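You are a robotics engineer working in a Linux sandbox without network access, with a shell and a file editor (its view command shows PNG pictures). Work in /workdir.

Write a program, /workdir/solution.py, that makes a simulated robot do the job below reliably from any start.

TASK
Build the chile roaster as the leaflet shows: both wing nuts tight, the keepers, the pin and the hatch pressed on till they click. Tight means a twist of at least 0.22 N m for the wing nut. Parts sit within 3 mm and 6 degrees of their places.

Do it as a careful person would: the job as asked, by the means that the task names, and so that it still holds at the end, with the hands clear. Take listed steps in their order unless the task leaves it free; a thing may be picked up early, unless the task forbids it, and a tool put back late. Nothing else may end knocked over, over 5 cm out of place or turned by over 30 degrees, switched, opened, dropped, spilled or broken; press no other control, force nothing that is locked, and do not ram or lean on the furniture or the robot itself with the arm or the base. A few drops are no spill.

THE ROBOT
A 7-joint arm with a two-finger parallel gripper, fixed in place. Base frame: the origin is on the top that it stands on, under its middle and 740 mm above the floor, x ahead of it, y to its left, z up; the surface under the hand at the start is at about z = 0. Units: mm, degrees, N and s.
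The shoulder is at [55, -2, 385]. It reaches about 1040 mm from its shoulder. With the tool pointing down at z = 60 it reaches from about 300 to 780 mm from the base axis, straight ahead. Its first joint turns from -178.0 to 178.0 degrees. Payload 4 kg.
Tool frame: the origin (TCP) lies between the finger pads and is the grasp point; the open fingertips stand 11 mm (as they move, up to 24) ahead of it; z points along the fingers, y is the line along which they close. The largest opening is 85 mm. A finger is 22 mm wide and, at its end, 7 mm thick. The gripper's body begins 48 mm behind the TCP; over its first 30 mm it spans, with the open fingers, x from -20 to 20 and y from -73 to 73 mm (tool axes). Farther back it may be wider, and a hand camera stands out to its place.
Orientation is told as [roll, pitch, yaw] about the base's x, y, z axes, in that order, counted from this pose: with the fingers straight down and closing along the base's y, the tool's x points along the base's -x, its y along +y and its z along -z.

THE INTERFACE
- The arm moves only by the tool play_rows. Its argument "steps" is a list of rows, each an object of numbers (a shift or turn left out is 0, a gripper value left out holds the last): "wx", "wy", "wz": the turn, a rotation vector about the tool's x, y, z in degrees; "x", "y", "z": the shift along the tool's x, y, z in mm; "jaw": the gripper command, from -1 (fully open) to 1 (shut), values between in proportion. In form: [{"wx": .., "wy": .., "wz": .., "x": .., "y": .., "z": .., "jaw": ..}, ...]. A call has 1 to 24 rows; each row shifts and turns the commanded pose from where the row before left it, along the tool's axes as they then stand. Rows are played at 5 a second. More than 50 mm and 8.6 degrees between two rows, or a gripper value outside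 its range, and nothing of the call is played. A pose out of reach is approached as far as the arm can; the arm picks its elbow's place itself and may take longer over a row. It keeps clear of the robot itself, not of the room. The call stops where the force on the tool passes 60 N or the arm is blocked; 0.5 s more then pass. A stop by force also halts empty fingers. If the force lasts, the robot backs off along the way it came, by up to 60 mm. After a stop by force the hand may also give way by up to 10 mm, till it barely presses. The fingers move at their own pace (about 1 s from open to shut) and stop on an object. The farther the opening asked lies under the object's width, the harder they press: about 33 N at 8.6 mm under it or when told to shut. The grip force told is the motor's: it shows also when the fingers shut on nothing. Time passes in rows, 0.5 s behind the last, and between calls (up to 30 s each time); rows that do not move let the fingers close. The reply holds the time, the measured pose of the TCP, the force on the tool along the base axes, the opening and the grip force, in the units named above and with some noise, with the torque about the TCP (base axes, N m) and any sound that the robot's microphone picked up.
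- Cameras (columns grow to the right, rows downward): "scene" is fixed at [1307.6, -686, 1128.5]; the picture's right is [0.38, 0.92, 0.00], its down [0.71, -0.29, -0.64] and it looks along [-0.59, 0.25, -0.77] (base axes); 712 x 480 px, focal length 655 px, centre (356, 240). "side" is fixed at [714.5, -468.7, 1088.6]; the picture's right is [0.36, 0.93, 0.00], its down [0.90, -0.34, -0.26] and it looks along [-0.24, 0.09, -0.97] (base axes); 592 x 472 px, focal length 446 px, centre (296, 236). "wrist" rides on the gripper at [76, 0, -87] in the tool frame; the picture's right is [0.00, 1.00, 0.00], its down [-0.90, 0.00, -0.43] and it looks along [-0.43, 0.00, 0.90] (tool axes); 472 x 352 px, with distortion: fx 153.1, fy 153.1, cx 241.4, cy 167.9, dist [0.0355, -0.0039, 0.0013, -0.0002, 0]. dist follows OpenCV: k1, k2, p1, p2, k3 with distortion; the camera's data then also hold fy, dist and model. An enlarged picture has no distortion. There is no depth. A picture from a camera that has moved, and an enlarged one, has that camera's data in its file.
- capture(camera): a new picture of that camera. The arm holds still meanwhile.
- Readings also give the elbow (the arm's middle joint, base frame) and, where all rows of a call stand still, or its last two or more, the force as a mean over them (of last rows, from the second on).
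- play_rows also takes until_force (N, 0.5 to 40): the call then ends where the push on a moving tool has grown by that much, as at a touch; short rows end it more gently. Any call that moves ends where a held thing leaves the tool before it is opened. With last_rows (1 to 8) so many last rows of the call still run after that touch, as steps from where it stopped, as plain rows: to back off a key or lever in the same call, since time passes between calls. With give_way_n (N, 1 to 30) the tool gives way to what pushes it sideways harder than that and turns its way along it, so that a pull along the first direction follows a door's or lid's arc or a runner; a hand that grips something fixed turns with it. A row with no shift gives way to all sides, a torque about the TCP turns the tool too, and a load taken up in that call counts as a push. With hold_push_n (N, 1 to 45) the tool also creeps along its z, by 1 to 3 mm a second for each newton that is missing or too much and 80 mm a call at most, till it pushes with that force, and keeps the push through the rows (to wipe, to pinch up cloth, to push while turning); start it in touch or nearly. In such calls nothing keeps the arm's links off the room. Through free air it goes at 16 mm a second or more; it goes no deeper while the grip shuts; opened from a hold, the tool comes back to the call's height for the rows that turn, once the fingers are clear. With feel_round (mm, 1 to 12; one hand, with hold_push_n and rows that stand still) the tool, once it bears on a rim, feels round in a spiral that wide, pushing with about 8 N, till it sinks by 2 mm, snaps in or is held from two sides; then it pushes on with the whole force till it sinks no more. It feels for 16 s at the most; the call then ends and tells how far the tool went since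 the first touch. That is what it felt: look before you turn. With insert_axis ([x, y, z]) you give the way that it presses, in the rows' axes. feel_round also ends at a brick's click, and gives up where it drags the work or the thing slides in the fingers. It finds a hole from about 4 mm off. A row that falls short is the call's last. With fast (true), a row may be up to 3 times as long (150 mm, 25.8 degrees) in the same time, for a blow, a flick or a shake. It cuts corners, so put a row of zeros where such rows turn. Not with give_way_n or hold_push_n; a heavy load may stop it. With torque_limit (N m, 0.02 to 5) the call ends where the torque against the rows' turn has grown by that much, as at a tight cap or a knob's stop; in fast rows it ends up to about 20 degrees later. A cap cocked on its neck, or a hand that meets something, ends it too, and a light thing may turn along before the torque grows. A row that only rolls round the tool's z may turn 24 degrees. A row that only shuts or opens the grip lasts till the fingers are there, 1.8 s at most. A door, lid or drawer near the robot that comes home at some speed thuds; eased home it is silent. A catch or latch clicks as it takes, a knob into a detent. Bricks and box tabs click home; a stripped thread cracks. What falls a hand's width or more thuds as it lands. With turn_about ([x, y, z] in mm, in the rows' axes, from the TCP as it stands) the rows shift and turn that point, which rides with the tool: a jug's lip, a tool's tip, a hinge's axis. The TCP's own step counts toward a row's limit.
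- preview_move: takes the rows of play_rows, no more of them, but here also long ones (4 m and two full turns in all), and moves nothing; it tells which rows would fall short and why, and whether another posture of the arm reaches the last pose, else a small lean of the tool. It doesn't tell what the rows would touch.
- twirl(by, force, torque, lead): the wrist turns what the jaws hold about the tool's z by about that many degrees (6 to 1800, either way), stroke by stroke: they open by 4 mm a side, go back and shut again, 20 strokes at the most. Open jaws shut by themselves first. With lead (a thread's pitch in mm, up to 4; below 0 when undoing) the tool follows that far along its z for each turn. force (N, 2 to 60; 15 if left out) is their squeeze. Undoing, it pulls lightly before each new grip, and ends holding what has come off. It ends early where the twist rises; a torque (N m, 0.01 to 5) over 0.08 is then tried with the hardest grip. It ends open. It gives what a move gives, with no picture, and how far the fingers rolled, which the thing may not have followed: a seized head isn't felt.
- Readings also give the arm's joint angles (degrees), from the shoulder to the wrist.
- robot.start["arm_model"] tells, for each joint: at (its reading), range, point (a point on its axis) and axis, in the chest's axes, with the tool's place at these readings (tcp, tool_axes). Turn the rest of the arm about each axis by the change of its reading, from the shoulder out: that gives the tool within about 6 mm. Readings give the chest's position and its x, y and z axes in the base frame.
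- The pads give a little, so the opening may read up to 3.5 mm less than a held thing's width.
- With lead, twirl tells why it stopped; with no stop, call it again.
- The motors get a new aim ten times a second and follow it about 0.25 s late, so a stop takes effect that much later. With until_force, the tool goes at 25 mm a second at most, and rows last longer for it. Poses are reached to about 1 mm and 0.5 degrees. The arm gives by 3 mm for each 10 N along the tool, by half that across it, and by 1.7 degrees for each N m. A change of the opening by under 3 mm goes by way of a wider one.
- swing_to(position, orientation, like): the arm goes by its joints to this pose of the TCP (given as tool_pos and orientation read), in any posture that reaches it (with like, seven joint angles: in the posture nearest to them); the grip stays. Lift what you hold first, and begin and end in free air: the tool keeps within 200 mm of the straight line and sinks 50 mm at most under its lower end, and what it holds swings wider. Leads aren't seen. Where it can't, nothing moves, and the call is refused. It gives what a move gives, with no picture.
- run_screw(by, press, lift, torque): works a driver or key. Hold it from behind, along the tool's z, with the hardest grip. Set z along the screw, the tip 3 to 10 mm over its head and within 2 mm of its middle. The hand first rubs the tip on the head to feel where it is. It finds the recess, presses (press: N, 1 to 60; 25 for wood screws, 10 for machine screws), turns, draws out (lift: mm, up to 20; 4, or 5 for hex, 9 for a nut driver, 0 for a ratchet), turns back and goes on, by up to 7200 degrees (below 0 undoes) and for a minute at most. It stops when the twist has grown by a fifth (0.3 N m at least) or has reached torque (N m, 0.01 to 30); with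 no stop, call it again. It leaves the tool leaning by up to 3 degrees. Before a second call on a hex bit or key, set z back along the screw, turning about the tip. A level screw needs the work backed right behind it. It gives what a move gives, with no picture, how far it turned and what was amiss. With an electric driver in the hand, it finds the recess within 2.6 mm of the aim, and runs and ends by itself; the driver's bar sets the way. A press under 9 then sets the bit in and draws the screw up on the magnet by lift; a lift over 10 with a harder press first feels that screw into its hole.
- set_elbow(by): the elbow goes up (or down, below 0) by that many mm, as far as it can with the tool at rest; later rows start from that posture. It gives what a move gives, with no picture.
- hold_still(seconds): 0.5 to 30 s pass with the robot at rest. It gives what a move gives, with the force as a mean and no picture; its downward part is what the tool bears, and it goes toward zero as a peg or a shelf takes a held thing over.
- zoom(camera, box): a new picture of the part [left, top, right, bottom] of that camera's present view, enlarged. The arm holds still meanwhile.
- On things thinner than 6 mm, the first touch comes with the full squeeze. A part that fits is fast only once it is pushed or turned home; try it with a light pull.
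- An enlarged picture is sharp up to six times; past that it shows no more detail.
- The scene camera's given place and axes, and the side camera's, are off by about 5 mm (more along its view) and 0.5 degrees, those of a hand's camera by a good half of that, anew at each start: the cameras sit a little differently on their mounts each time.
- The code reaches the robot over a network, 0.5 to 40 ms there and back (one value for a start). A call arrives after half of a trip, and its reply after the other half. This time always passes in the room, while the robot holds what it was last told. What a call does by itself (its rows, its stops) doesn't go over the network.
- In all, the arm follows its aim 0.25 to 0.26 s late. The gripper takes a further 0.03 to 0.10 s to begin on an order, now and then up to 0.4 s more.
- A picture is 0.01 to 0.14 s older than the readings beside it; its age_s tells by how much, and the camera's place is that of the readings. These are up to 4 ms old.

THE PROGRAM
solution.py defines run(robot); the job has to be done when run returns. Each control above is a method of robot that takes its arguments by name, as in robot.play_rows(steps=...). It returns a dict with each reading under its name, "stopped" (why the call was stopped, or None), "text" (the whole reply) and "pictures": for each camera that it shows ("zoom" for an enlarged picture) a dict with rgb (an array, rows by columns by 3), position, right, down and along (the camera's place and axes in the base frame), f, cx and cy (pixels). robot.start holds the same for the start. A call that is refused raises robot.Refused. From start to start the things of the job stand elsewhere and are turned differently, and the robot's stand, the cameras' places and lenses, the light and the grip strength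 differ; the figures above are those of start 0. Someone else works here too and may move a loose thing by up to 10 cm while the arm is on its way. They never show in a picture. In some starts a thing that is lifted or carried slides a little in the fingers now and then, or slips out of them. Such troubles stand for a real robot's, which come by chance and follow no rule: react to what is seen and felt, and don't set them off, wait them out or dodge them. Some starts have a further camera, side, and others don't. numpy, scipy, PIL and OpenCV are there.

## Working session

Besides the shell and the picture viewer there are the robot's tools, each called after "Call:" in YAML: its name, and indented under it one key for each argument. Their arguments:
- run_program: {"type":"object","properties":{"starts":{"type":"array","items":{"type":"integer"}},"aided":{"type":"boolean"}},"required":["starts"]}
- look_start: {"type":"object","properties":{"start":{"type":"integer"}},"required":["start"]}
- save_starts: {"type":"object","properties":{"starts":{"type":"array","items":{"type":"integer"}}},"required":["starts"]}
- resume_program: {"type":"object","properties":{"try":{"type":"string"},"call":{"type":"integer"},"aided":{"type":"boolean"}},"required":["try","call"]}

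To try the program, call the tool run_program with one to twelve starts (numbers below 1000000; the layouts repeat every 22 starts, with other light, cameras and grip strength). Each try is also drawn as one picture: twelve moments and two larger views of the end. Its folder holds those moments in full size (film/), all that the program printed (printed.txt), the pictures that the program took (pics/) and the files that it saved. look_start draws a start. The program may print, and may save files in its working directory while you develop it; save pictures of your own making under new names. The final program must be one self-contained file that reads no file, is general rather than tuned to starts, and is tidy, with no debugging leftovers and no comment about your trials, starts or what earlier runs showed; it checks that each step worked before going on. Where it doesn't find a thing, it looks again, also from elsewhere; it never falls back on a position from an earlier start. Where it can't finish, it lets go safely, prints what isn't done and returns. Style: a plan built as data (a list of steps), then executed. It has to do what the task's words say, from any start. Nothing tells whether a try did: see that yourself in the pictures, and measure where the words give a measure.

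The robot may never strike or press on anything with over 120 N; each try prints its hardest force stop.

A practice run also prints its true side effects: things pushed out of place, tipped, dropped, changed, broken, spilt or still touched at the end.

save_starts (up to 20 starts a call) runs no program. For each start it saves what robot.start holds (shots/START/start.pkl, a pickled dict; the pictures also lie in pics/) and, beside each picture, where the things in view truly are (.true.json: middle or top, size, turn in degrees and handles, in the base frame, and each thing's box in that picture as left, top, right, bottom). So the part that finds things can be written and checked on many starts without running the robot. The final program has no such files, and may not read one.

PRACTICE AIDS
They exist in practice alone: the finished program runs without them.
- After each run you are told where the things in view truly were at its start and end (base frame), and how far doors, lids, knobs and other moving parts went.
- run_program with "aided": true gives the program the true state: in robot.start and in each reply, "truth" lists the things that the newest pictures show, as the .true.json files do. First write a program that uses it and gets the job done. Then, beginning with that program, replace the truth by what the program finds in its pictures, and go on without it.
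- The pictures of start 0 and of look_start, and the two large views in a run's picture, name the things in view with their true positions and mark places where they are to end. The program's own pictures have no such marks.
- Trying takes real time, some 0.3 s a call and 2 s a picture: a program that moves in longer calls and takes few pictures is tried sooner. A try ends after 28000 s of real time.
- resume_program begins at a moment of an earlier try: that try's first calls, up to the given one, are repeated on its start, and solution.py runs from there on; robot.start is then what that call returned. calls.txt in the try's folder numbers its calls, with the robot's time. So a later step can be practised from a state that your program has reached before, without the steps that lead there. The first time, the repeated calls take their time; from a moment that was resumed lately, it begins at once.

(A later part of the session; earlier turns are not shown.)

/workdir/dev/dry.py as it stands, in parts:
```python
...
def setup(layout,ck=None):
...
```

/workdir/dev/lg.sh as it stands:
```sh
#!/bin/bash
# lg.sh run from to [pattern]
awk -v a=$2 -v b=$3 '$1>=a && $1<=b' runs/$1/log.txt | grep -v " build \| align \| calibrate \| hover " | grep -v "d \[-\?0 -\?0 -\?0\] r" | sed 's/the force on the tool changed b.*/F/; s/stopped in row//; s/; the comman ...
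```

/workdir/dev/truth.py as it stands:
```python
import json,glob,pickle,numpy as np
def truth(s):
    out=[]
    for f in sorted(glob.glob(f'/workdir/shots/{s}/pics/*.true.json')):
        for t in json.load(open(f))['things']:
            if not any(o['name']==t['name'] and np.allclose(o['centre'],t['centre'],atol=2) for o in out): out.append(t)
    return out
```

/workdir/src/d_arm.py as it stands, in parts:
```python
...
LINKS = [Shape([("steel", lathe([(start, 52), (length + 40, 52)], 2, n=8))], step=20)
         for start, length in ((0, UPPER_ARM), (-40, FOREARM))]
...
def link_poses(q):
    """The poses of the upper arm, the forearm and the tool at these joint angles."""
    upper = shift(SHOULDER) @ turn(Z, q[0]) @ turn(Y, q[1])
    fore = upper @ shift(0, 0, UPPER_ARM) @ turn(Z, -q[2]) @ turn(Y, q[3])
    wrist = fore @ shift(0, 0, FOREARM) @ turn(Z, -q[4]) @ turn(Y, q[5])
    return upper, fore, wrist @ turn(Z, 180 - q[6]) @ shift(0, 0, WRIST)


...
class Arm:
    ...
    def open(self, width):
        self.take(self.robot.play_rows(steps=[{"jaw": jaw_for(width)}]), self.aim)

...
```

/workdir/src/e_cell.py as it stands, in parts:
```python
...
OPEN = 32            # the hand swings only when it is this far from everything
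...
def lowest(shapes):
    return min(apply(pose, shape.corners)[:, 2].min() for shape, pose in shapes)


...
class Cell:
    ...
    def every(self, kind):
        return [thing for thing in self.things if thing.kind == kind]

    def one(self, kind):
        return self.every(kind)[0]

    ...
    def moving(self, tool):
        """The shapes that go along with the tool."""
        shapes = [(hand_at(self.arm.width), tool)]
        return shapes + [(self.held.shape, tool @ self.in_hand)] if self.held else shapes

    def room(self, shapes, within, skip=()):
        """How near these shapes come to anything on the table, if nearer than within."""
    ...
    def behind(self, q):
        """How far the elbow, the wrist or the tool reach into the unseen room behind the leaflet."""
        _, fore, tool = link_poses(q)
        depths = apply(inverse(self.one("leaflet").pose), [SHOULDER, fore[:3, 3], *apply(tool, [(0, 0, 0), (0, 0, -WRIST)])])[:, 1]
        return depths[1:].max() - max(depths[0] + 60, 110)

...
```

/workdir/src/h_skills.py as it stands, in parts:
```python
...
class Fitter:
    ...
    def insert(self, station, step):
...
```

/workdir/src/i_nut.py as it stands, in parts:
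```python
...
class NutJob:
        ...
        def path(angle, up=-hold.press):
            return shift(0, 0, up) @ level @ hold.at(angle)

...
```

```bash
cd /workdir; cat > dev/t_sw.py <<'E'
import sys; sys.argv=['x']
exec(open('/workdir/dev/dry.py').read().split("if __name__")[0])
r,f=setup(10,'runs/043_start142/ck_1355.5.pkl'); c=f.cell
first=np.array([114,47,50,112,-7,39,-93.]); last=np.array([28,72,0,26,-0,81,-19.])
for q in np.linspace(first,last,12):
    fore=[(LINKS[1],link_poses(q)[1])]
    sh=c.moving(link_poses(q)[2])
    print(q, link_poses(q)[2][:3,3], 'behind',round(c.behind(q)),'low',round(lowest(sh)),'room',round(c.room(sh,OPEN)),'fore',round(c.room(fore,12)),round(lowest(fore)))
print(c.one('leaflet').pose)
E
python dev/t_sw.py; diff /tmp/src_042/e_cell.py src/e_cell.py; diff /tmp/src_042/d_arm.py src/d_arm.py; cat src/i_nut.py; grep -n "stand" src/b_models.py
```

```text
[114.  47.  50. 112.  -7.  39. -93.] [261.6 342.4 186.8] behind -339 low 172 room 32 fore 12 391
[106.2  49.3  45.5 104.2  -6.4  42.8 -86.3] [287.  370.4 176.3] behind -365 low 158 room 32 fore 12 384
[ 98.4  51.5  40.9  96.4  -5.7  46.6 -79.5] [315.  394.4 165.2] behind -385 low 144 room 20 fore 12 377
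[ 90.5  53.8  36.4  88.5  -5.1  50.5 -72.8] [345.7 414.4 154.4] behind -400 low 131 room 20 fore 12 370
[ 82.7  56.1  31.8  80.7  -4.5  54.3 -66.1] [379.3 429.8 144.7] behind -408 low 120 room 32 fore 12 364
[ 74.9  58.4  27.3  72.9  -3.8  58.1 -59.4] [416.  440.2 137.1] behind -408 low 112 room 32 fore 12 361
[ 67.1  60.6  22.7  65.1  -3.2  61.9 -52.6] [455.9 444.6 132.2] behind -401 low 108 room 21 fore 12 362
[ 59.3  62.9  18.2  57.3  -2.5  65.7 -45.9] [499.2 442.2 130.8] behind -386 low 108 room 4 fore 12 366
[ 51.5  65.2  13.6  49.5  -1.9  69.5 -39.2] [545.5 431.7 133. ] behind -364 low 113 room 32 fore 12 374
[ 43.6  67.5   9.1  41.6  -1.3  73.4 -32.5] [594.2 411.5 139.1] behind -334 low 122 room 32 fore 12 385
[ 35.8  69.7   4.5  33.8  -0.6  77.2 -25.7] [644.  380.2 148.8] behind -298 low 135 room 32 fore 12 400
[ 28.  72.   0.  26.   0.  81. -19.] [693.  336.6 161.8] behind -255 low 151 room 32 fore 12 418
[[ -1.   -0.   -0.  364.5]
 [  0.   -1.   -0.  149.1]
 [ -0.   -0.    1.    0.7]
 [  0.    0.    0.    1. ]]
31a32,36
>     def lean(self):
>         """How far it is rolled about its x axis."""
>         return np.degrees(np.arcsin(self.pose[2, 1]))
> 
>     @property
91a97,100
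>     def inside(self, points):
>         """How far within the known table top these points are."""
>         return -(points[:, :2] @ self.table[:, :2].T + self.table[:, 2]).max(1)
> 
94,95c103
<         inside = -(spots @ self.table[:, :2].T + self.table[:, 2]).max(1)
<         points = np.c_[spots, np.full(len(spots), 12)]
---
>         inside, points = self.inside(spots), np.c_[spots, np.full(len(spots), 12)]
110,112c118,121
<     def behind(self, points):
<         """How far the points reach into the unseen room behind the leaflet."""
<         depths = apply(inverse(self.one("leaflet").pose), [SHOULDER, *points])[:, 1]
---
>     def behind(self, q):
>         """How far the elbow, the wrist or the tool reach into the unseen room behind the leaflet."""
>         _, fore, tool = link_poses(q)
>         depths = apply(inverse(self.one("leaflet").pose), [SHOULDER, fore[:3, 3], *apply(tool, [(0, 0, 0), (0, 0, -WRIST)])])[:, 1]
116,117c125,126
<         fore = link_poses(q)[1]
<         return self.behind([fore[:3, 3]]) < allowance and lowest([(LINKS[1], fore)]) > 20 and self.room([(LINKS[1], fore)], 12) >= 12
---
>         forearm = [(LINKS[1], link_poses(q)[1])]
>         return self.behind(q) < allowance and lowest(forearm) > 20 and self.room(forearm, 12) >= 12
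121c130
<         return q is not None and self.arm_is_free(q) and self.behind(apply(tool, [(0, 0, 0), (0, 0, -WRIST)])) < 0
---
>         return q is not None and self.arm_is_free(q)
167c176
<         allowance = max(0.0, self.behind([link_poses(first)[1][:3, 3]]) + 10)
---
>         allowance = max(0.0, self.behind(first)) + 20
60c60
<     return q if abs(q[5]) < 112 and abs(q[6]) < 166 else None
---
>     return q if abs(q[2]) < 90 and abs(q[5]) < 112 and abs(q[6]) < 166 else None


# ----------------------------------------------------------------------------
# Wing nuts. The upright leaves no room to twirl the hand, so the nut goes down
# by short strokes, each with the hold that suits the way its wings stand.
# ----------------------------------------------------------------------------

PITCH, THREAD = 1.0, 6.0
SEAT = shift(0, 0, FOOT_TOP - PLATE_TOP)     # of a nut on its upright
SNUG, FELT, FIRM, TIGHT = 0.13, 0.17, 0.27, 0.35     # N m
STIFFENING = 0.007           # a snug nut gains at least so many N m for each degree
HUB_LAG = 23.0               # the wings trail a hold on the hub by this angle
LIFT = 21.0


@dataclass(eq=False)
class Hold:
    """pose: the tool in the nut's frame. gain: how far the nut turns beyond the hand. bears: the twist that it can give."""
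    pose: np.ndarray
    opening: float
    cost: float
    gain: float
    bears: float
    press: float = 0.0

    def at(self, angle):
        """The tool over the seat. The weak hold on one wing leans out as it nears the upright."""
        lean = 0 if self.bears > SNUG else np.clip(abs(angle) - 52, 0, 42)
        return turn(Z, angle) @ turn_about((14, 0, 17.5), Y, lean) @ self.pose


def make_holds():
    """Holds on one wing, pressing on both wings, on hub and wing, and across the wings so that shutting turns the nut."""
    holds = []
    for side in (0, 180):
        def tips(lag, out, up, lean, width):
            return turn(Z, -lag) @ shift(out, 0, up) @ turn(Y, lean) @ turn(Z, side) @ DOWN @ shift(0, 0, -tip_reach(width))

        holds.append(Hold(tips(0, 19.8, 11, 0, 3), 13, 0, 0, SNUG))
        holds.append(Hold(tips(0, 10, 12.9, 0, 3), 13, 8, -16, TIGHT, press=10))
        for lean, out, up in ((0, 8, 3), (8, 8, 3.7), (15, 8, 4.8), (22, 7, 6), (30, 5, 7.4)):
            holds.append(Hold(tips(15, out, up, lean, 14), 24, lean / 3, -10, TIGHT if lean > 10 else FIRM))
        for lean, (lag, opening) in itertools.product((0, 8, 15, 22), ((86, 43), (77, 43), (66, 42), (54, 39), (40, 33))):
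            gain = (lag - HUB_LAG) * np.clip((82 - lag) / 20, 0, 1)
            holds.append(Hold(tips(lag, 0, 4.5 + lean / 10, lean, 14), opening, lean / 2 + max(0, lag - 66), gain, FIRM))
    return holds


HOLDS = make_holds()


class NutJob:
    """Runs down and tightens one nut.

    failures counts each hold's strokes that failed or left it short of tight; drags those, by their start, that moved the base.
    """

    def __init__(self, fitter, nut):
        self.cell, self.arm, self.eyes, self.nut = fitter.cell, fitter.arm, fitter.eyes, nut
        self.roll_at, self.failures, self.drags = functools.cache(self.roll_at), collections.Counter(), collections.Counter()
        self.tightness = self.turned = 0.0

    @property
    def seat(self):
        return self.nut.host.pose @ SEAT

    def height(self, pose):
        return np.clip((inverse(self.seat) @ pose)[2, 3], 0, THREAD + 1)

    def angle(self, pose):
        """How far this pose is turned about the stud."""
        pose = inverse(self.seat) @ pose
        return np.degrees(np.arctan2(-pose[0, 1], pose[1, 1]))

    def look(self):
        """Finds the build and the way the wings stand; returns whether the nut was seen."""
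        eyes, nut, bodies = self.eyes, self.nut, []
        views = [eyes.zoom("wrist", apply(self.seat, box((-30, 22), (-36, 36), (0, 25))), 0)]
        eyes.refit_build(views)
        for extra in range(0, 180, 15):
            bodies.append(Body(nut.shape, nut.pose @ turn(Z, extra), (0.1, 0.1, 10, 0.25, 0.25, 1)))
            fit(bodies[-1:], views, self.cell.scenery(nut), reach=3)
            if bodies[-1].support > 0.85:
                break
        body = max(bodies, key=lambda body: body.support)
        trace("nut", [body], views, [nut.pose])
        if body.support > 0.6:
            nut.pose = self.seat @ shift(0, 0, self.height(blend(nut.pose, body.pose, 0.25))) @ turn(Z, self.angle(body.pose))
        return body.support > 0.6

    def find_nut(self):
        self.eyes.come_to_see(self.nut)
        if not self.look() and not any(self.eyes.go_and_see(self.nut, distance) and self.look() for distance in (190, 260)):
            if self.turned < 360:
                self.cell.things.remove(self.nut)
            raise Setback("the nut isn't seen on its stud")

    def roll_at(self, hold, angle):
        """The hand's roll with this hold on the nut at this angle; None if there is no room."""
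        tool = self.seat @ hold.at(angle)
        opened = hand_at(hold.opening)
        if self.cell.can_reach(tool) and self.cell.can_reach(shift(0, 0, LIFT + THREAD) @ tool):
            if self.cell.room([(opened, tool), (opened, shift(0, 0, LIFT) @ tool)], 1.5, [self.nut]) >= 1.5:
                return roll(posture(tool))
        return None

    def best_stroke(self, snug):
        """The hold that turns the nut farthest, or a snug one hardest, with the angles where its stroke starts and ends."""
        options = []
        for hold, start in itertools.product(HOLDS, wrap(self.angle(self.nut.pose) + np.array([0, 180]))):
            end = first = 4 * int(np.ceil(start / 4 - 0.35))
            if (hold.bears == SNUG if snug else hold.press) or self.roll_at(hold, first) is None:
                continue
            while self.roll_at(hold, end - 4) is not None and abs(self.roll_at(hold, end - 4) - self.roll_at(hold, end)) < 60:
                end -= 4
            if start - end > 5:
                worth = start - end + hold.gain
                if snug:
                    worth = min(start - end + min(0, hold.gain), 35) + 18 * (hold.bears == TIGHT)
                else:
                    worth *= 0.7 ** self.drags[hold, round(start / 45)] ** 2
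                detour = abs(self.roll_at(hold, first) - roll(self.arm.joints)) / (40 if snug else 12)
                options.append((worth - hold.cost - detour - 12 * self.failures[hold], hold, start, end))
        if not options:
            raise Setback("there is no room to turn the nut")
        return max(options, key=lambda option: option[0])[1:]

    def twist(self):
        return (self.arm.torque + cross(self.arm.pose[:3, 3] - self.seat[:3, 3], self.arm.force) / 1000)[2]

    def wrench(self, hold, path, angle, end):
        """Turns a snug nut on in small steps while the hold lasts; returns the angle reached and the most twist held."""
        arm, twists = self.arm, []
        while (hold.press or arm.width > 11) and angle - 3 >= end and sum(twists[-3:]) < 3 * TIGHT:
            angle -= 3
            arm.follow([path(angle)], rest=2)
            twists.append(self.twist())
            note("  ", angle, twists[-1], arm.width, arm.force)
        for _ in range(4):
            arm.follow([arm.aim])
            twists.append(self.twist())
        note("  rest", twists[-4:])
        return angle, np.convolve(twists, np.full(4, 0.25), "valid").max()

    def stroke(self, hold, start, end):
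        """Turns the nut until it is tight or the stroke ends; returns the twist that it took, if it is snug."""
        arm, nut = self.arm, self.nut
        level = self.seat @ shift(0, 0, self.height(nut.pose))

        def path(angle, up=-hold.press):
            return shift(0, 0, up) @ level @ hold.at(angle)

        def arc(first, last, stride, *up):
            return thinned([path(angle, *up) for angle in np.linspace(first, last, 90)], stride)

        if abs(arm.width - hold.opening) > 3:
            arm.open(hold.opening)
        self.cell.travel(path(start, LIFT), rest=1)
        angle, twist = start, 0.0
        if arm.line(path(start, 0), 5, until_force=6):
            widths = [*np.arange(hold.opening - 5, 6, -5), 0, 0]
            shutting = [path(start - 0.2 * i, 0) for i in range(1, len(widths) + 1)]
            pressing = [path(start - 0.2 * len(widths), -depth) for depth in np.arange(2, hold.press + 1, 2)]
            turning = arc(start - 0.2 * len(widths), end, 4.2 if self.drags[hold, round(start / 45)] else 8.2)
            arm.follow(shutting + pressing + turning, widths=widths, torque_limit=SNUG)
            angle = start - 120 + wrap(self.angle(arm.pose) - self.angle(path(start)) + 120)
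            note("stroke", HOLDS.index(hold), start, end, "to", angle, "w", arm.width, arm.force, "q3", arm.joints[2], arm.stopped and arm.stopped[:50])
            if "torque" in (arm.stopped or ""):
                angle, twist = self.wrench(hold, path, angle, end) if hold.bears > SNUG else (angle, SNUG)
                note("twist", twist)
            turned = start - angle + hold.gain * np.clip((36 - arm.width) / 21, 0, 1) ** 0.5
            nut.pose = level @ shift(0, 0, -turned / 360 * PITCH) @ turn(Z, start - turned)
            self.turned += turned
            if hold.press:
                arm.line(path(angle + 6, 0), 3)
            arm.open(min(hold.opening, arm.width + 10))
        else:
            note("landed", arm.force)
        square = start - ((self.angle(path(start)) + 90) % 180 - 90)
        back = np.clip(square if hold.bears > SNUG else 0, angle, start)
        arm.follow([path(angle, LIFT / 2), path(angle, LIFT), path(angle, LIFT), *arc(angle, back, 16, LIFT)], fast=True)
        return twist

    def is_tight(self, twist, turned):
        """Judges by the twist that a stroke met, or by an earlier one and how far the nut has turned since."""
        if twist < FELT and turned > 8:
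            self.tightness = 0.0
        elif self.tightness > FELT:
            self.tightness += STIFFENING * min(turned, 12)
        self.tightness = max(self.tightness, twist)
        note("tightness", self.tightness, twist, turned) if twist else 0
        return self.tightness >= max(FIRM, 0.32 - 0.01 * self.failures.total())

    def run(self):
        twist = 0.0
        self.roll_at.cache_clear()
        self.find_nut()
        for _ in range(80):
            seat, (hold, start, end) = self.seat, self.best_stroke(twist > 0.6 * SNUG or self.tightness > FELT)
            try:
                twist = self.stroke(hold, start, end)
            except Setback:
                self.failures[hold] += 2
                raise
            self.find_nut()
            note("nut at", self.angle(self.nut.pose), self.height(self.nut.pose), "total", self.turned, "drag", apart(seat, self.seat)[0])
            if self.is_tight(twist, (start - self.angle(self.nut.pose) + 30) % 180 - 30):
                return
            self.failures[hold] += twist > FELT
            self.drags[hold, round(start / 45)] += apart(seat, self.seat)[0] > 1.7
        raise Setback("the nut doesn't get tight")
4:# The parts of the kit, what stands near them, and the robot's own outline.
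116:    """How far the fingertips stand ahead of the TCP at this opening."""
148:    "stand": Shape([("dark", box((-86, 123), (-131, 210), (70, 101))), ("steel", lathe([(0, 105), (70, 105)], 2)),
```

```bash
cd /workdir; cat > dev/t_sw.py <<'E'
import sys; sys.argv=['x']
exec(open('/workdir/dev/dry.py').read().split("if __name__")[0])
r,f=setup(10,'runs/043_start142/ck_1355.5.pkl'); c=f.cell
for first,last in (([114,44,52,112,-5,41,-93],[28,71,0,22,-0,87,-19]),([117,40,55,110,-2,47,-93],[29,65,-0,29,-0,87,-20]),([131,42,96,90,-15,80,-64],[32,51,-0,22,-0,107,-23])):
  print()
  for q in np.linspace(first,last,8):
    fore=[(LINKS[1],link_poses(q)[1])]
    sh=c.moving(link_poses(q)[2])
    print(q, link_poses(q)[2][:3,3], 'behind',round(c.behind(q)),'low',round(lowest(sh)),'room',round(c.room(sh,OPEN)),'fore',round(c.room(fore,12)),round(lowest(fore)))
E
python dev/t_sw.py; sed -n 110,152p src/b_models.py
```

```text
[114.  44.  52. 112.  -5.  41. -93.] [271.4 335.9 210.5] behind -325 low 195 room 32 fore 9 415
[101.7  47.9  44.6  99.1  -4.3  47.6 -82.4] [313.  380.5 198. ] behind -364 low 178 room 32 fore 12 407
[ 89.4  51.7  37.1  86.3  -3.6  54.1 -71.9] [360.2 414.6 183.8] behind -391 low 160 room 32 fore 12 398
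[ 77.1  55.6  29.7  73.4  -2.9  60.7 -61.3] [413.7 436.5 171.5] behind -400 low 146 room 32 fore 12 393
[ 64.9  59.4  22.3  60.6  -2.1  67.3 -50.7] [474.4 443.8 164.8] behind -391 low 140 room 32 fore 12 395
[ 52.6  63.3  14.9  47.7  -1.4  73.9 -40.1] [542.3 432.6 166.3] behind -363 low 145 room 32 fore 12 407
[ 40.3  67.1   7.4  34.9  -0.7  80.4 -29.6] [615.4 397.8 177. ] behind -317 low 161 room 32 fore 12 427
[ 28.  71.   0.  22.   0.  87. -19.] [688.5 334.2 196. ] behind -254 low 185 room 32 fore 12 455

[117.  40.  55. 110.  -2.  47. -93.] [266.3 336.6 249.1] behind -299 low 234 room 32 fore -12 453
[104.4  43.6  47.1  98.4  -1.7  52.7 -82.6] [306.7 375.6 240.6] behind -340 low 220 room 32 fore 12 447
[ 91.9  47.1  39.3  86.9  -1.4  58.4 -72.1] [352.3 405.2 228.8] behind -368 low 205 room 32 fore 12 440
[ 79.3  50.7  31.4  75.3  -1.1  64.1 -61.7] [403.6 424.  217.2] behind -382 low 191 room 32 fore 12 437
[ 66.7  54.3  23.6  63.7  -0.9  69.9 -51.3] [461.  429.8 209.3] behind -377 low 184 room 32 fore 12 438
[ 54.1  57.9  15.7  52.1  -0.6  75.6 -40.9] [524.6 419.7 208.2] behind -353 low 186 room 32 fore 12 448
[ 41.6  61.4   7.9  40.6  -0.3  81.3 -30.4] [593.2 389.5 215.6] behind -311 low 199 room 32 fore 12 465
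[ 29.  65.   0.  29.   0.  87. -20.] [663.1 334.3 231.5] behind -252 low 220 room 32 fore 12 490

[131.  42.  96.  90. -15.  80. -64.] [267.6 331.9 452.2] behind -269 low 437 room 32 fore 2 646
[116.9  43.3  82.3  80.3 -12.9  83.9 -58.1] [302.8 362.6 436. ] behind -315 low 414 room 32 fore 4 641
[102.7  44.6  68.6  70.6 -10.7  87.7 -52.3] [341.7 386.6 415.6] behind -347 low 388 room 32 fore 12 634
[ 88.6  45.9  54.9  60.9  -8.6  91.6 -46.4] [383.9 402.3 396.8] behind -362 low 367 room 32 fore 12 620
[ 74.4  47.1  41.1  51.1  -6.4  95.4 -40.6] [429.6 408.1 385.5] behind -359 low 356 room 32 fore 12 618
[ 60.3  48.4  27.4  41.4  -4.3  99.3 -34.7] [479.8 401.6 386.4] behind -337 low 361 room 32 fore 12 610
[ 46.1  49.7  13.7  31.7  -2.1 103.1 -28.9] [534.8 378.4 402. ] behind -296 low 383 room 32 fore 12 600
[ 32.  51.   0.  22.   0. 107. -23.] [592.3 332.6 432.2] behind -239 low 421 room 32 fore 12 592
    frames.append([(-99, 8), (204, 8), (204, 95.5), (-99, 95.5)])
    marks = [(apply(lean, prism(np.array(frame) - (2, 0), 2, [0])), lean[:3, 2]) for frame in frames]
    return Shape([("paper", apply(lean, box((-210, 210), (0, 300), (-3, 0))))], marks, 8)


def tip_reach(width):
    """How far the fingertips stand ahead of the TCP at this opening."""
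    return -33.3 + np.sqrt(57.4 ** 2 - (width / 2 - 5.7) ** 2)


@functools.lru_cache(64)
def make_hand(width, whole=True):
    """The gripper in the tool frame at this opening; whole adds the wrist and the cameras."""
    y, z = width / 2, tip_reach(width)
    swing = np.arctan2(36.8, 44.0) - np.arctan2(y - 5.7, z + 33.3) - 0.12
    knuckle = (30.6 + 31.7 * np.cos(swing), -83.5 + 31.7 * np.sin(swing))
    inner, outer = (y + 7.5, z - 44.5), (y + 25.5, z - 51)

    def link(a, b, half):
        return np.vstack([circle(6.3, a, 8), circle(6.3, b, 8)]), half

    finger = [([(y, z), (y + 7, z), (y + 7, z - 37.5), (y, z - 37.5)], 11),
              ([(y + 7, z - 4), (y + 12, z - 7), (y + 14.5, z - 39), (y + 7, z - 39)], 7.5),
              link(inner, outer, 13.5), link((13.2, -77.5), inner, 19.5),
              link(knuckle, outer, 13.5), link((30.6, -83.5), knuckle, 10)]
    pieces = [prism(side, 0, (-half, half)) for outline, half in finger for side in (outline, mirrored(outline))]
    pieces.append(prism([(20, -63), (44, -86), (38, -104), *mirrored([(20, -63), (44, -86), (38, -104)])], 0, (-20, 20)))
    if whole:
        pieces += [lathe([(-100, 38), (-140, 39), (-310, 44)], 2, n=12), box((62, 96), (-14, 14), (-114, -81)),
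                   box((30, 74), (-46, 46), (-190, -140)), box((-53, -30), (-15, 15), (-124, -83))]
    return Shape([("dark", piece) for piece in pieces], step=4)


SHAPES = {
    "base": make_base(), "upright": make_upright(), "nut": make_nut(), "spreader": make_spreader(),
    "drum": make_drum(), "keeper": Shape([("gold", box((-7.6, 7.6), (-21.7, 21.7), (0, 17)))], step=1.5),
    "crank": make_crank(), "pin": make_pin(), "hatch": make_hatch(), "holder": make_holder(),
    "leaflet": make_leaflet(),
    "stand": Shape([("dark", box((-86, 123), (-131, 210), (70, 101))), ("steel", lathe([(0, 105), (70, 105)], 2)),
                    ("dark", lathe([(101, 44), (120, 44)], 2, (-53, 170))),
                    ("dark", lathe([(120, 26), (900, 26)], 2, (-53, 170))),
                    ("steel", lathe([(101, 48), (430, 48)], 2, (60, 0)))], step=8),
}
```

```bash
cd /workdir; python - <<'E'
import sys; sys.path.insert(0,'dev'); from ed import *
sub('src/e_cell.py','''        forearm = [(LINKS[1], link_poses(q)[1])]
        return self.behind(q) < allowance and lowest(forearm) > 20 and self.room(forearm, 12) >= 12''','''        """Whether the arm keeps clear of the things on the table; the robot itself minds its stand."""
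        forearm = [(LINKS[1], link_poses(q)[1])]
        return self.behind(q) < allowance and lowest(forearm) > 20 and self.room(forearm, 12, self.every("stand")) >= 12''')
E
for s in 132 133 134 147 149 136; do echo "== $s"; grep -E "SETBACK| true | lean [-0-9.]+$|rescue|shove|sits|pressed|tightness|BUG" runs/043_start$s/log.txt | cut -c1-150; done
```

```text
== 132
116 sits 0.43 0.15 ()
180 sits 0.67 0.34 ()
222 sits 0.57 1.17 ()
286 tightness 0.13 0.13 58.64
362 tightness 0.13 0.13 3.02
413 tightness 0.13 0.13 0.72
454 tightness 0.13 0.13 2.1
503 tightness 0.13 0.13 3.85
545 tightness 0.13 0.13 21.18
632 tightness 0.13 0.13 0.84
700 tightness 0.13 0.13 3.11
711 tightness 0.04 0.04 15.45
723 tightness 0.13 0.13 13.83
750 tightness 0.31 0.31 85.79
766 tightness 0.45 0.45 3.84
806 sits 0.57 0.92 ()
1179 tightness 0.25 0.25 126.8
1196 tightness 0.37 0.37 8
1244 sits 0.42 0.63 ()
1282 sits 1.09 0.92 ()
1314 sits 0.47 0.57 (snap)
1375 SETBACK right keeper no grip leads the keeper to its place
1380 rescue keeper 45.76 3.69 45
1458 sits 0.29 0.21 (snap)
1508 sits 0.63 3.88 ()
1508 CHECKPOINT setting the crank true 1508.4 cpu 190 rss 352
1511 true [0.03 0.47 -0.43] [-0.42 4.08 -0.35] -1.17 0.85 296
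1642 sits 0.6 0.63 (snap)
1694 sits 1.12 0.81 (snap)
1696 lean -4.77
1712 lean -11.3
1730 lean -1.99
== 133
110 sits 0.98 0.07 ()
145 sits 0.54 0.25 ()
161 SETBACK left wing nut the fingers missed the nut
210 sits 0.49 0.88 ()
714 tightness 0.1 0.1 93.56
735 tightness 0.28 0.28 21
754 tightness 0.45 0.45 10.58
795 sits 0.5 0.97 ()
1236 tightness 0.29 0.29 108.15
1259 tightness 0.35 0.35 8.53
1259 rescue spreader 67.62 6.01 45
1283 SETBACK flame spreader the fingers missed the spreader
1292 rescue spreader 56.83 4.33 30
1383 sits 0.76 0.14 ()
1450 sits 0.62 1.32 ()
1489 sits 1.43 0.47 (snap)
1531 sits 0.32 0.67 (snap)
1579 sits 1.01 4.56 ()
1579 CHECKPOINT setting the crank true 1578.9 cpu 202 rss 338
1581 true [-1.38 0.43 -0.01] [-0.2 5.04 -0.3] 4.21 0.89 241
1627 sits 0.53 0.24 (snap)
1669 sits 1.39 0.88 (snap)
1671 lean 4.21
1686 lean 1.21
== 134
119 sits 0.61 0.28 ()
153 sits 0.53 0.23 ()
190 sits 0.21 2.23 ()
657 tightness 0.26 0.26 109.73
679 tightness 0.37 0.37 12.76
722 sits 0.76 1.78 ()
770 tightness 0.13 0.13 0.94
827 tightness 0.13 0.13 5.54
870 tightness 0.13 0.13 6.66
1142 tightness 0.19 0.19 106.39
1158 tightness 0.34 0.34 5.38
1202 sits 0.77 0.37 ()
1242 sits 0.68 0.12 ()
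1280 sits 0.2 0.51 (snap)
1329 sits 0.36 0.55 (snap)
1398 sits 1.39 4.85 ()
1398 CHECKPOINT setting the crank true 1398.2 cpu 153 rss 303
1400 true [-0.44 0.57 -0.29] [0.36 4.85 0.26] -1.9 0.96 108
1403 rescue pin 9.43 1.93 15
1421 SETBACK linch pin the pin isn't where it was
1598 sits 0.46 1.15 (snap)
1652 sits 0.69 6.24 (snap)
1655 lean -4.84
1670 lean 0.25
== 147
156 sits 0.37 0.36 ()
198 sits 0.73 0.35 ()
236 sits 0.48 0.93 ()
750 tightness 0.13 0.13 97.17
775 tightness 0.29 0.29 15.45
795 tightness 0.35 0.32 9.27
842 sits 0.66 1.83 ()
1215 tightness 0.31 0.31 91.65
1235 tightness 0.31 0.26 -0.02
1274 sits 0.6 0.42 ()
1317 sits 1.34 0.62 ()
1356 sits 0.67 0.19 (snap)
1400 sits 1.02 0.17 (snap)
1479 sits 0.41 4.49 ()
1479 CHECKPOINT setting the crank true 1478.9 cpu 192 rss 339
1481 true [-0.24 0.08 -0.51] [-0.03 4.4 -1.64] 0.95 0.94 226
1540 sits 0.63 0.77 (snap)
1585 sits 1.05 1.02 (snap)
1588 lean 0.07
== 149
114 sits 0.65 0.22 ()
156 sits 0.6 0.15 ()
191 sits 0.43 1.31 ()
770 tightness 0.13 0.13 94.7
791 tightness 0.38 0.38 22.56
832 sits 0.48 2.29 ()
1255 tightness 0.13 0.13 38.27
1279 tightness 0.36 0.36 27.34
1346 sits 0.95 0.26 ()
1383 sits 0.62 0.09 ()
1422 sits 0.52 0.35 (snap)
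1457 sits 0.5 0.36 (snap)
1592 sits 1.38 3.55 ()
1592 CHECKPOINT setting the crank true 1591.6 cpu 198 rss 389
1593 true [-0.88 -0 -0] [-0.36 4.13 1.18] 0.37 0.97 214
1636 sits 0.71 0.56 (snap)
1683 sits 1.39 0.82 (snap)
1686 lean -0.65
== 136
112 sits 0.65 0.25 ()
155 sits 0.73 0.17 ()
186 sits 0.23 0.86 ()
683 tightness 0.33 0.33 66.58
720 sits 0.63 0.52 ()
825 tightness 0.13 0.13 10.88
1140 tightness 0.2 0.2 108.88
1165 tightness 0.43 0.43 6.48
1251 sits 0.81 0.34 ()
1271 SETBACK drum a move was stopped (stopped in row 5: the held thing left the tool; the commanded pose is now the measured one
1273 rescue drum 72.22 7.47 15
1326 SETBACK drum the fingers missed the drum
1333 rescue drum 16.01 7.35 45
1442 sits 0.82 0.32 ()
1491 sits 0.18 1.05 (snap)
1528 sits 0.24 1.63 (snap)
1652 SETBACK crank the crank has slid too far in the fingers
1766 sits 1.2 3.4 ()
1766 CHECKPOINT setting the crank true 1766.3 cpu 254 rss 356
1768 true [-0.7 -0.48 -0.06] [-0.07 3.75 0.68] 0.34 0.92 240
1814 sits 0.51 0.69 (snap)
1856 sits 2.14 2.74 (snap)
1859 lean 8.32
1877 lean 6.24
1897 lean 1.25
```

```bash
cd /workdir; dev/lg.sh 043_start136 1251 1445 | grep -v "fit.* d \[-\?0 -\?0 -\?0\]" | cut -c1-170 | head -70; echo; dev/lg.sh 043_start133 1259 1340 | cut -c1-170 | head -40; echo;  dev/lg.sh 043_start134 1400 1600 | cut -c1-170 | head -60
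```

```text
1251 fit146 spreader d [0.28 -0.45 -0.25] r [-0.33 -0.04 0.08] sup 1 589 
1251 sits 0.81 0.34 ()
1251 CHECKPOINT drum 1251.2 cpu 138 rss 356
1251 route drum 0.18 lean 0.21 0.12 12.6 20 True
1255   way 135 2 1 [39 42 1 92 0 44 -30] [24 29 -0 125 -0 26 -118]
1262 fit147 drum d [-0.31 0.55 0.01] r [-0.12 -0.02 0.18] sup 0.97 349 
1267 gripped 12.5 12.6 [0.53 -0.83 0.18] [0.14 -0.38 0.03]
1271 SETBACK drum a move was stopped ( 5: the held thing left the tool
1273 spot drum 0.67 [284.63 103.6 45.66] [0 -0.87 0.5]
1273 CHECKPOINT drum 1273.4 cpu 149 rss 356
1273 rescue drum 72.22 7.47 15
1307   way 55 1 2 [30 19 3 116 -1 44 -122] [28 42 0 105 6 47 12]
1316 fit154 drum d [0.43 -0.93 0.06] r [-0.09 -0.07 0.21] sup 0.93 294 
1322 gripped 0 72.22 [0.1 -0.22 -0.54] [0.04 0.16 0.23]
1326 SETBACK drum the fingers missed the drum
1333 spot drum 0.62 [284.05 96.45 45.69] [0 -0.86 0.5]
1333 CHECKPOINT drum 1332.7 cpu 186 rss 356
1333 rescue drum 16.01 7.35 45
1367 fit161 drum d [-0.22 -0.24 0.06] r [0 -0.24 0.32] sup 0.84 217 
1367 fit162 drum d [0.31 0.13 0] r [-0.43 -0.52 0.08] sup 0.9 1013 
1373 gripped 16.2 16.01 [-1.08 -0.25 0.62] [0.25 -0.06 0.25]
1376   way 55 2 2 [13 60 5 82 -10 83 -3] [72 49 0 120 57 50 14]
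1377   way 95 2 2 [13 56 7 83 -10 86 -3] [72 43 0 120 54 54 20]
1378   way 135 2 2 [13 51 7 83 -10 91 -3] [72 37 0 119 50 58 26]
1380   way 175 2 2 [14 48 7 82 -9 95 -4] [72 31 0 118 47 62 32]
1382   way 215 2 2 [14 44 6 80 -9 100 -5] [72 26 0 116 45 67 38]
1383   way 255 2 2 [14 41 6 78 -9 106 -6] [72 22 0 113 43 73 43]
1385   way 295 2 2 [14 39 6 75 -9 111 -6] [72 18 0 109 42 78 49]
1395 pushed 2.5 (7.33 [-0.92 0.12 0]) [-0.4 0.1 -0.1] 15.7  F
1398 fit163 drum d [-3.12 -3.77 0.12] r [0.13 0.19 -1.81] sup 0.93 230 
1398 route drum 2.39 lean 40.04 19.95 12.6 20 True
1401   way 135 2 2 [76 45 -3 116 49 56 19] [27 67 -0 52 10 100 15]
1402   way 175 2 2 [74 39 -4 116 47 61 24] [27 64 -0 51 11 104 15]
1408 fit164 drum d [-2.22 -2.59 0.06] r [-0.05 0.02 -0.02] sup 0.88 357 
1413 gripped 12.8 12.6 [0.2 0.11 0.24] [0.37 -0.58 0.04]
1417   way 135 2 2 [25 57 -0 66 12 96 15] [50 40 0 80 15 73 -138]
1418   way 175 2 2 [25 54 -0 64 12 100 16] [50 39 0 79 15 76 -137]
1419   way 215 2 2 [26 51 -0 62 12 105 16] [50 37 -0 75 15 82 -135]
1430 fit166 drum d [1.28 -0.92 -3.43] r [1.4 0.48 0.32] sup 0.96 784 
1434 over (27.49 [-0.02 0.19 0])
1437 pushed 4 (0.59 [0.62 -0.29 -0]) [-1.2 0 -2.4] 12.8  F
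1442 fit168 drum d [0.42 -0.35 0.12] r [0.22 -0.22 0.05] sup 0.94 854 
1442 sits 0.82 0.32 ()
1442 CHECKPOINT left keeper 1442.3 cpu 213 rss 356
1442 route keeper 0.93 lean 0.01 0.11 43.8 22 True

1259 fit142 nut d [0.01 0.01 0.06] r [0 -0 -4.73] sup 0.89 151 
1259 nut at -28.72 1.1 total 2183.62 drag 1.08
1259 tightness 0.35 0.35 8.53
1259 CHECKPOINT flame spreader 1259.1 cpu 158 rss 338
1259 rescue spreader 67.62 6.01 45
1268   way 135 2 2 [52 29 -5 120 34 33 -107] [50 63 -0 67 65 37 -101]
1269   way 175 2 2 [50 27 -7 119 32 37 -104] [50 59 -0 67 61 39 -95]
1274 fit143 spreader d [0.53 0.12 0.03] r [-0.06 -0.13 0.01] sup 0.98 337 
1279 gripped 60.7 67.62 [3.19 -1.68 -3.28] [-0.82 -0.05 2.96]
1283 SETBACK flame spreader the fingers missed the spreader
1292 spot spreader 0.79 [785.87 450.72 7.97] [0 0 1]
1292 CHECKPOINT flame spreader 1291.8 cpu 173 rss 338
1292 rescue spreader 56.83 4.33 30
1305   way 135 1 2 [26 54 -30 64 33 50 -51] [41 69 -0 39 25 51 115]
1316 fit152 spreader d [-0.31 -0.2 0] r [-0.03 -0.1 0.2] sup 0.96 340 
1322 gripped 55.4 56.83 [-1.16 0.73 -0.58] [0.08 0.32 1.18]
1326   way 135 2 2 [38 75 -4 25 26 58 120] [43 38 0 110 109 -12 79]
1337 pushed 2.5 (0.51 [-0.08 0.54 0]) [0.4 -0.5 -1.4] 55.4  F

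1400 fit166 drum d [-0.12 0.28 0.04] r [-0.01 0 0.07] sup 0.95 973 
1400 fit167 crank d [-2.57 0.84 -2.34] r [0.36 4.85 0.26] sup 0.96 108 
1400 true [-0.44 0.57 -0.29] [0.36 4.85 0.26] -1.9 0.96 108
1400 CHECKPOINT linch pin 1400.2 cpu 154 rss 303
1403 fit169 drum d [-0.02 0.13 0.05] r [0.14 0 0.04] sup 0.96 975 
1403 rescue pin 9.43 1.93 15
1415   way 55 2 2 [78 39 2 94 20 50 -88] [71 61 -0 64 5 69 -164]
1415   way 95 1 2 [78 39 2 94 20 50 -88] [71 55 0 69 5 70 -163]
1415   way 135 1 2 [78 39 2 94 20 50 -88] [71 56 0 62 5 76 -163]
1421 fit170 pin d [0.78 9.73 0] r [0.02 0 -0] sup 0.5 54 
1421 fit171 pin d [-0.74 -8.05 0.03] r [0.48 -0.19 -0.03] sup 0.26 136 
1421 SETBACK linch pin the pin isn't where it was
1429 spot pin 0.48 [269.93 484.55 6.81] [-1 -0 -0]
1429 spot pin 0.48 [269.93 484.55 6.81] [-1 -0 -0]
1440 closer pin 0.64 [261.84 493.88 18.6] [0 0 -1]
1440 CHECKPOINT linch pin 1439.7 cpu 174 rss 303
1443 fit176 drum d [0.19 -0.15 0.02] r [0.47 -0 -0.01] sup 0.93 788 
1443 route pin 40.37 lean 0.02 0 14 22 False
1469   way 135 1 2 [54 64 -0 34 -0 102 -151] [68 45 -0 84 -0 51 20]
1480 fit177 pin d [-0.8 -0.04 0] r [-0.01 -0.02 0.45] sup 1 106 
1486 gripped 13.5 14 [-0.66 -0.83 -0.51] [-0.25 0.22 0]
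1490   way 135 2 2 [67 45 -1 85 1 50 19] [28 41 0 92 -0 47 -58]
1491   way 175 2 2 [67 42 -2 83 1 56 19] [28 37 0 90 -0 52 -58]
1492   way 215 2 2 [67 39 -2 80 1 61 19] [28 34 0 87 -0 58 -58]
1503 pushed 2.5 (0.39 [0.78 -0.25 0]) [0.3 0.4 0.8] 13.5  F
1507 fit178 pin d [-0.29 1.52 0] r [0.02 -0.01 -0.01] sup 0.99 106 
1507 route pin 24.34 lean 60.01 30 14 22 False
1516 fit179 pin d [-0.22 -0.05 0] r [-0.01 -0.01 0.22] sup 0.97 111 
1522 gripped 13.8 14 [-0.43 0.57 -0.21] [-0.19 -0.03 0.1]
1525   way 55 2 2 [96 86 50 132 -18 -36 -76] [22 68 -0 58 -11 83 -18]
1526   way 95 2 2 [96 80 52 135 -15 -35 -73] [22 65 0 58 -11 86 -18]
1527   way 135 2 2 [97 73 56 137 -11 -33 -71] [22 61 -0 57 -11 90 -19]
1528   way 175 2 2 [98 66 60 138 -8 -30 -67] [22 58 0 55 -11 94 -20]
1530   way 215 2 2 [101 59 65 139 -5 -26 -63] [22 56 0 53 -11 99 -21]
1542 pushed 2.5 (7.06 [0.75 0.07 0]) [-0.3 0.9 -0.2] 13.8 None
1546 fit180 pin d [0.35 -8.26 0.33] r [-0.16 -1.65 -1.63] sup 0.66 350 
1546 route pin 7.28 lean 46.65 43.88 14 22 True
1551 fit181 pin d [0.47 -2.11 0.09] r [-0.28 -0.89 6.7] sup 0.9 347 
1557 gripped 13.8 14 [0.5 -0.09 0.91] [-0.06 0.04 -0.22]
1561   way 135 2 2 [75 50 39 139 -12 -35 -40] [81 60 -7 66 29 93 24]
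1562   way 175 2 2 [79 42 45 139 -10 -27 -36] [83 57 0 65 25 95 31]
1564   way 215 2 2 [84 35 51 137 -11 -20 -32] [83 54 0 63 26 99 33]
1565   way 255 2 2 [92 30 61 135 -12 -11 -27] [83 51 0 60 26 104 35]
1569   way 295 2 2 [62 14 19 131 -83 -25 50] [83 49 0 57 27 109 38]
1581 fit183 pin d [-0.2 -0.12 0.04] r [0.62 -0.19 -0.46] sup 0.96 170 
1585 over (18.11 [0.67 0.68 0.01])
1587 pushed 4 (5.7 [-0.39 0.11 0]) [0.8 0 -1.9] 13.7 F
1589 HEARD heard: snap
1589 felt (0.35 [-0.16 0.09 0]) [-0.49 -0.69 4.98]  5: it sank and bears again, or is held from two sides
1595 fit185 drum d [-0.1 0.01 0.13] r [-0.12 0.01 -0.01] sup 0.91 991 
1598 fit187 pin d [-0.45 0.29 0.38] r [-1.01 -0.55 0.25] sup 0.96 159 
1598 sits 0.46 1.15 (snap)
1598 CHECKPOINT hatch 1597.5 cpu 214 rss 303
1600 fit189 drum d [-0.02 -0.03 0.13] r [0.15 0.02 -0.02] sup 0.92 996 
1600 route hatch 0.89 lean 0.07 1.25 20 22 True
```

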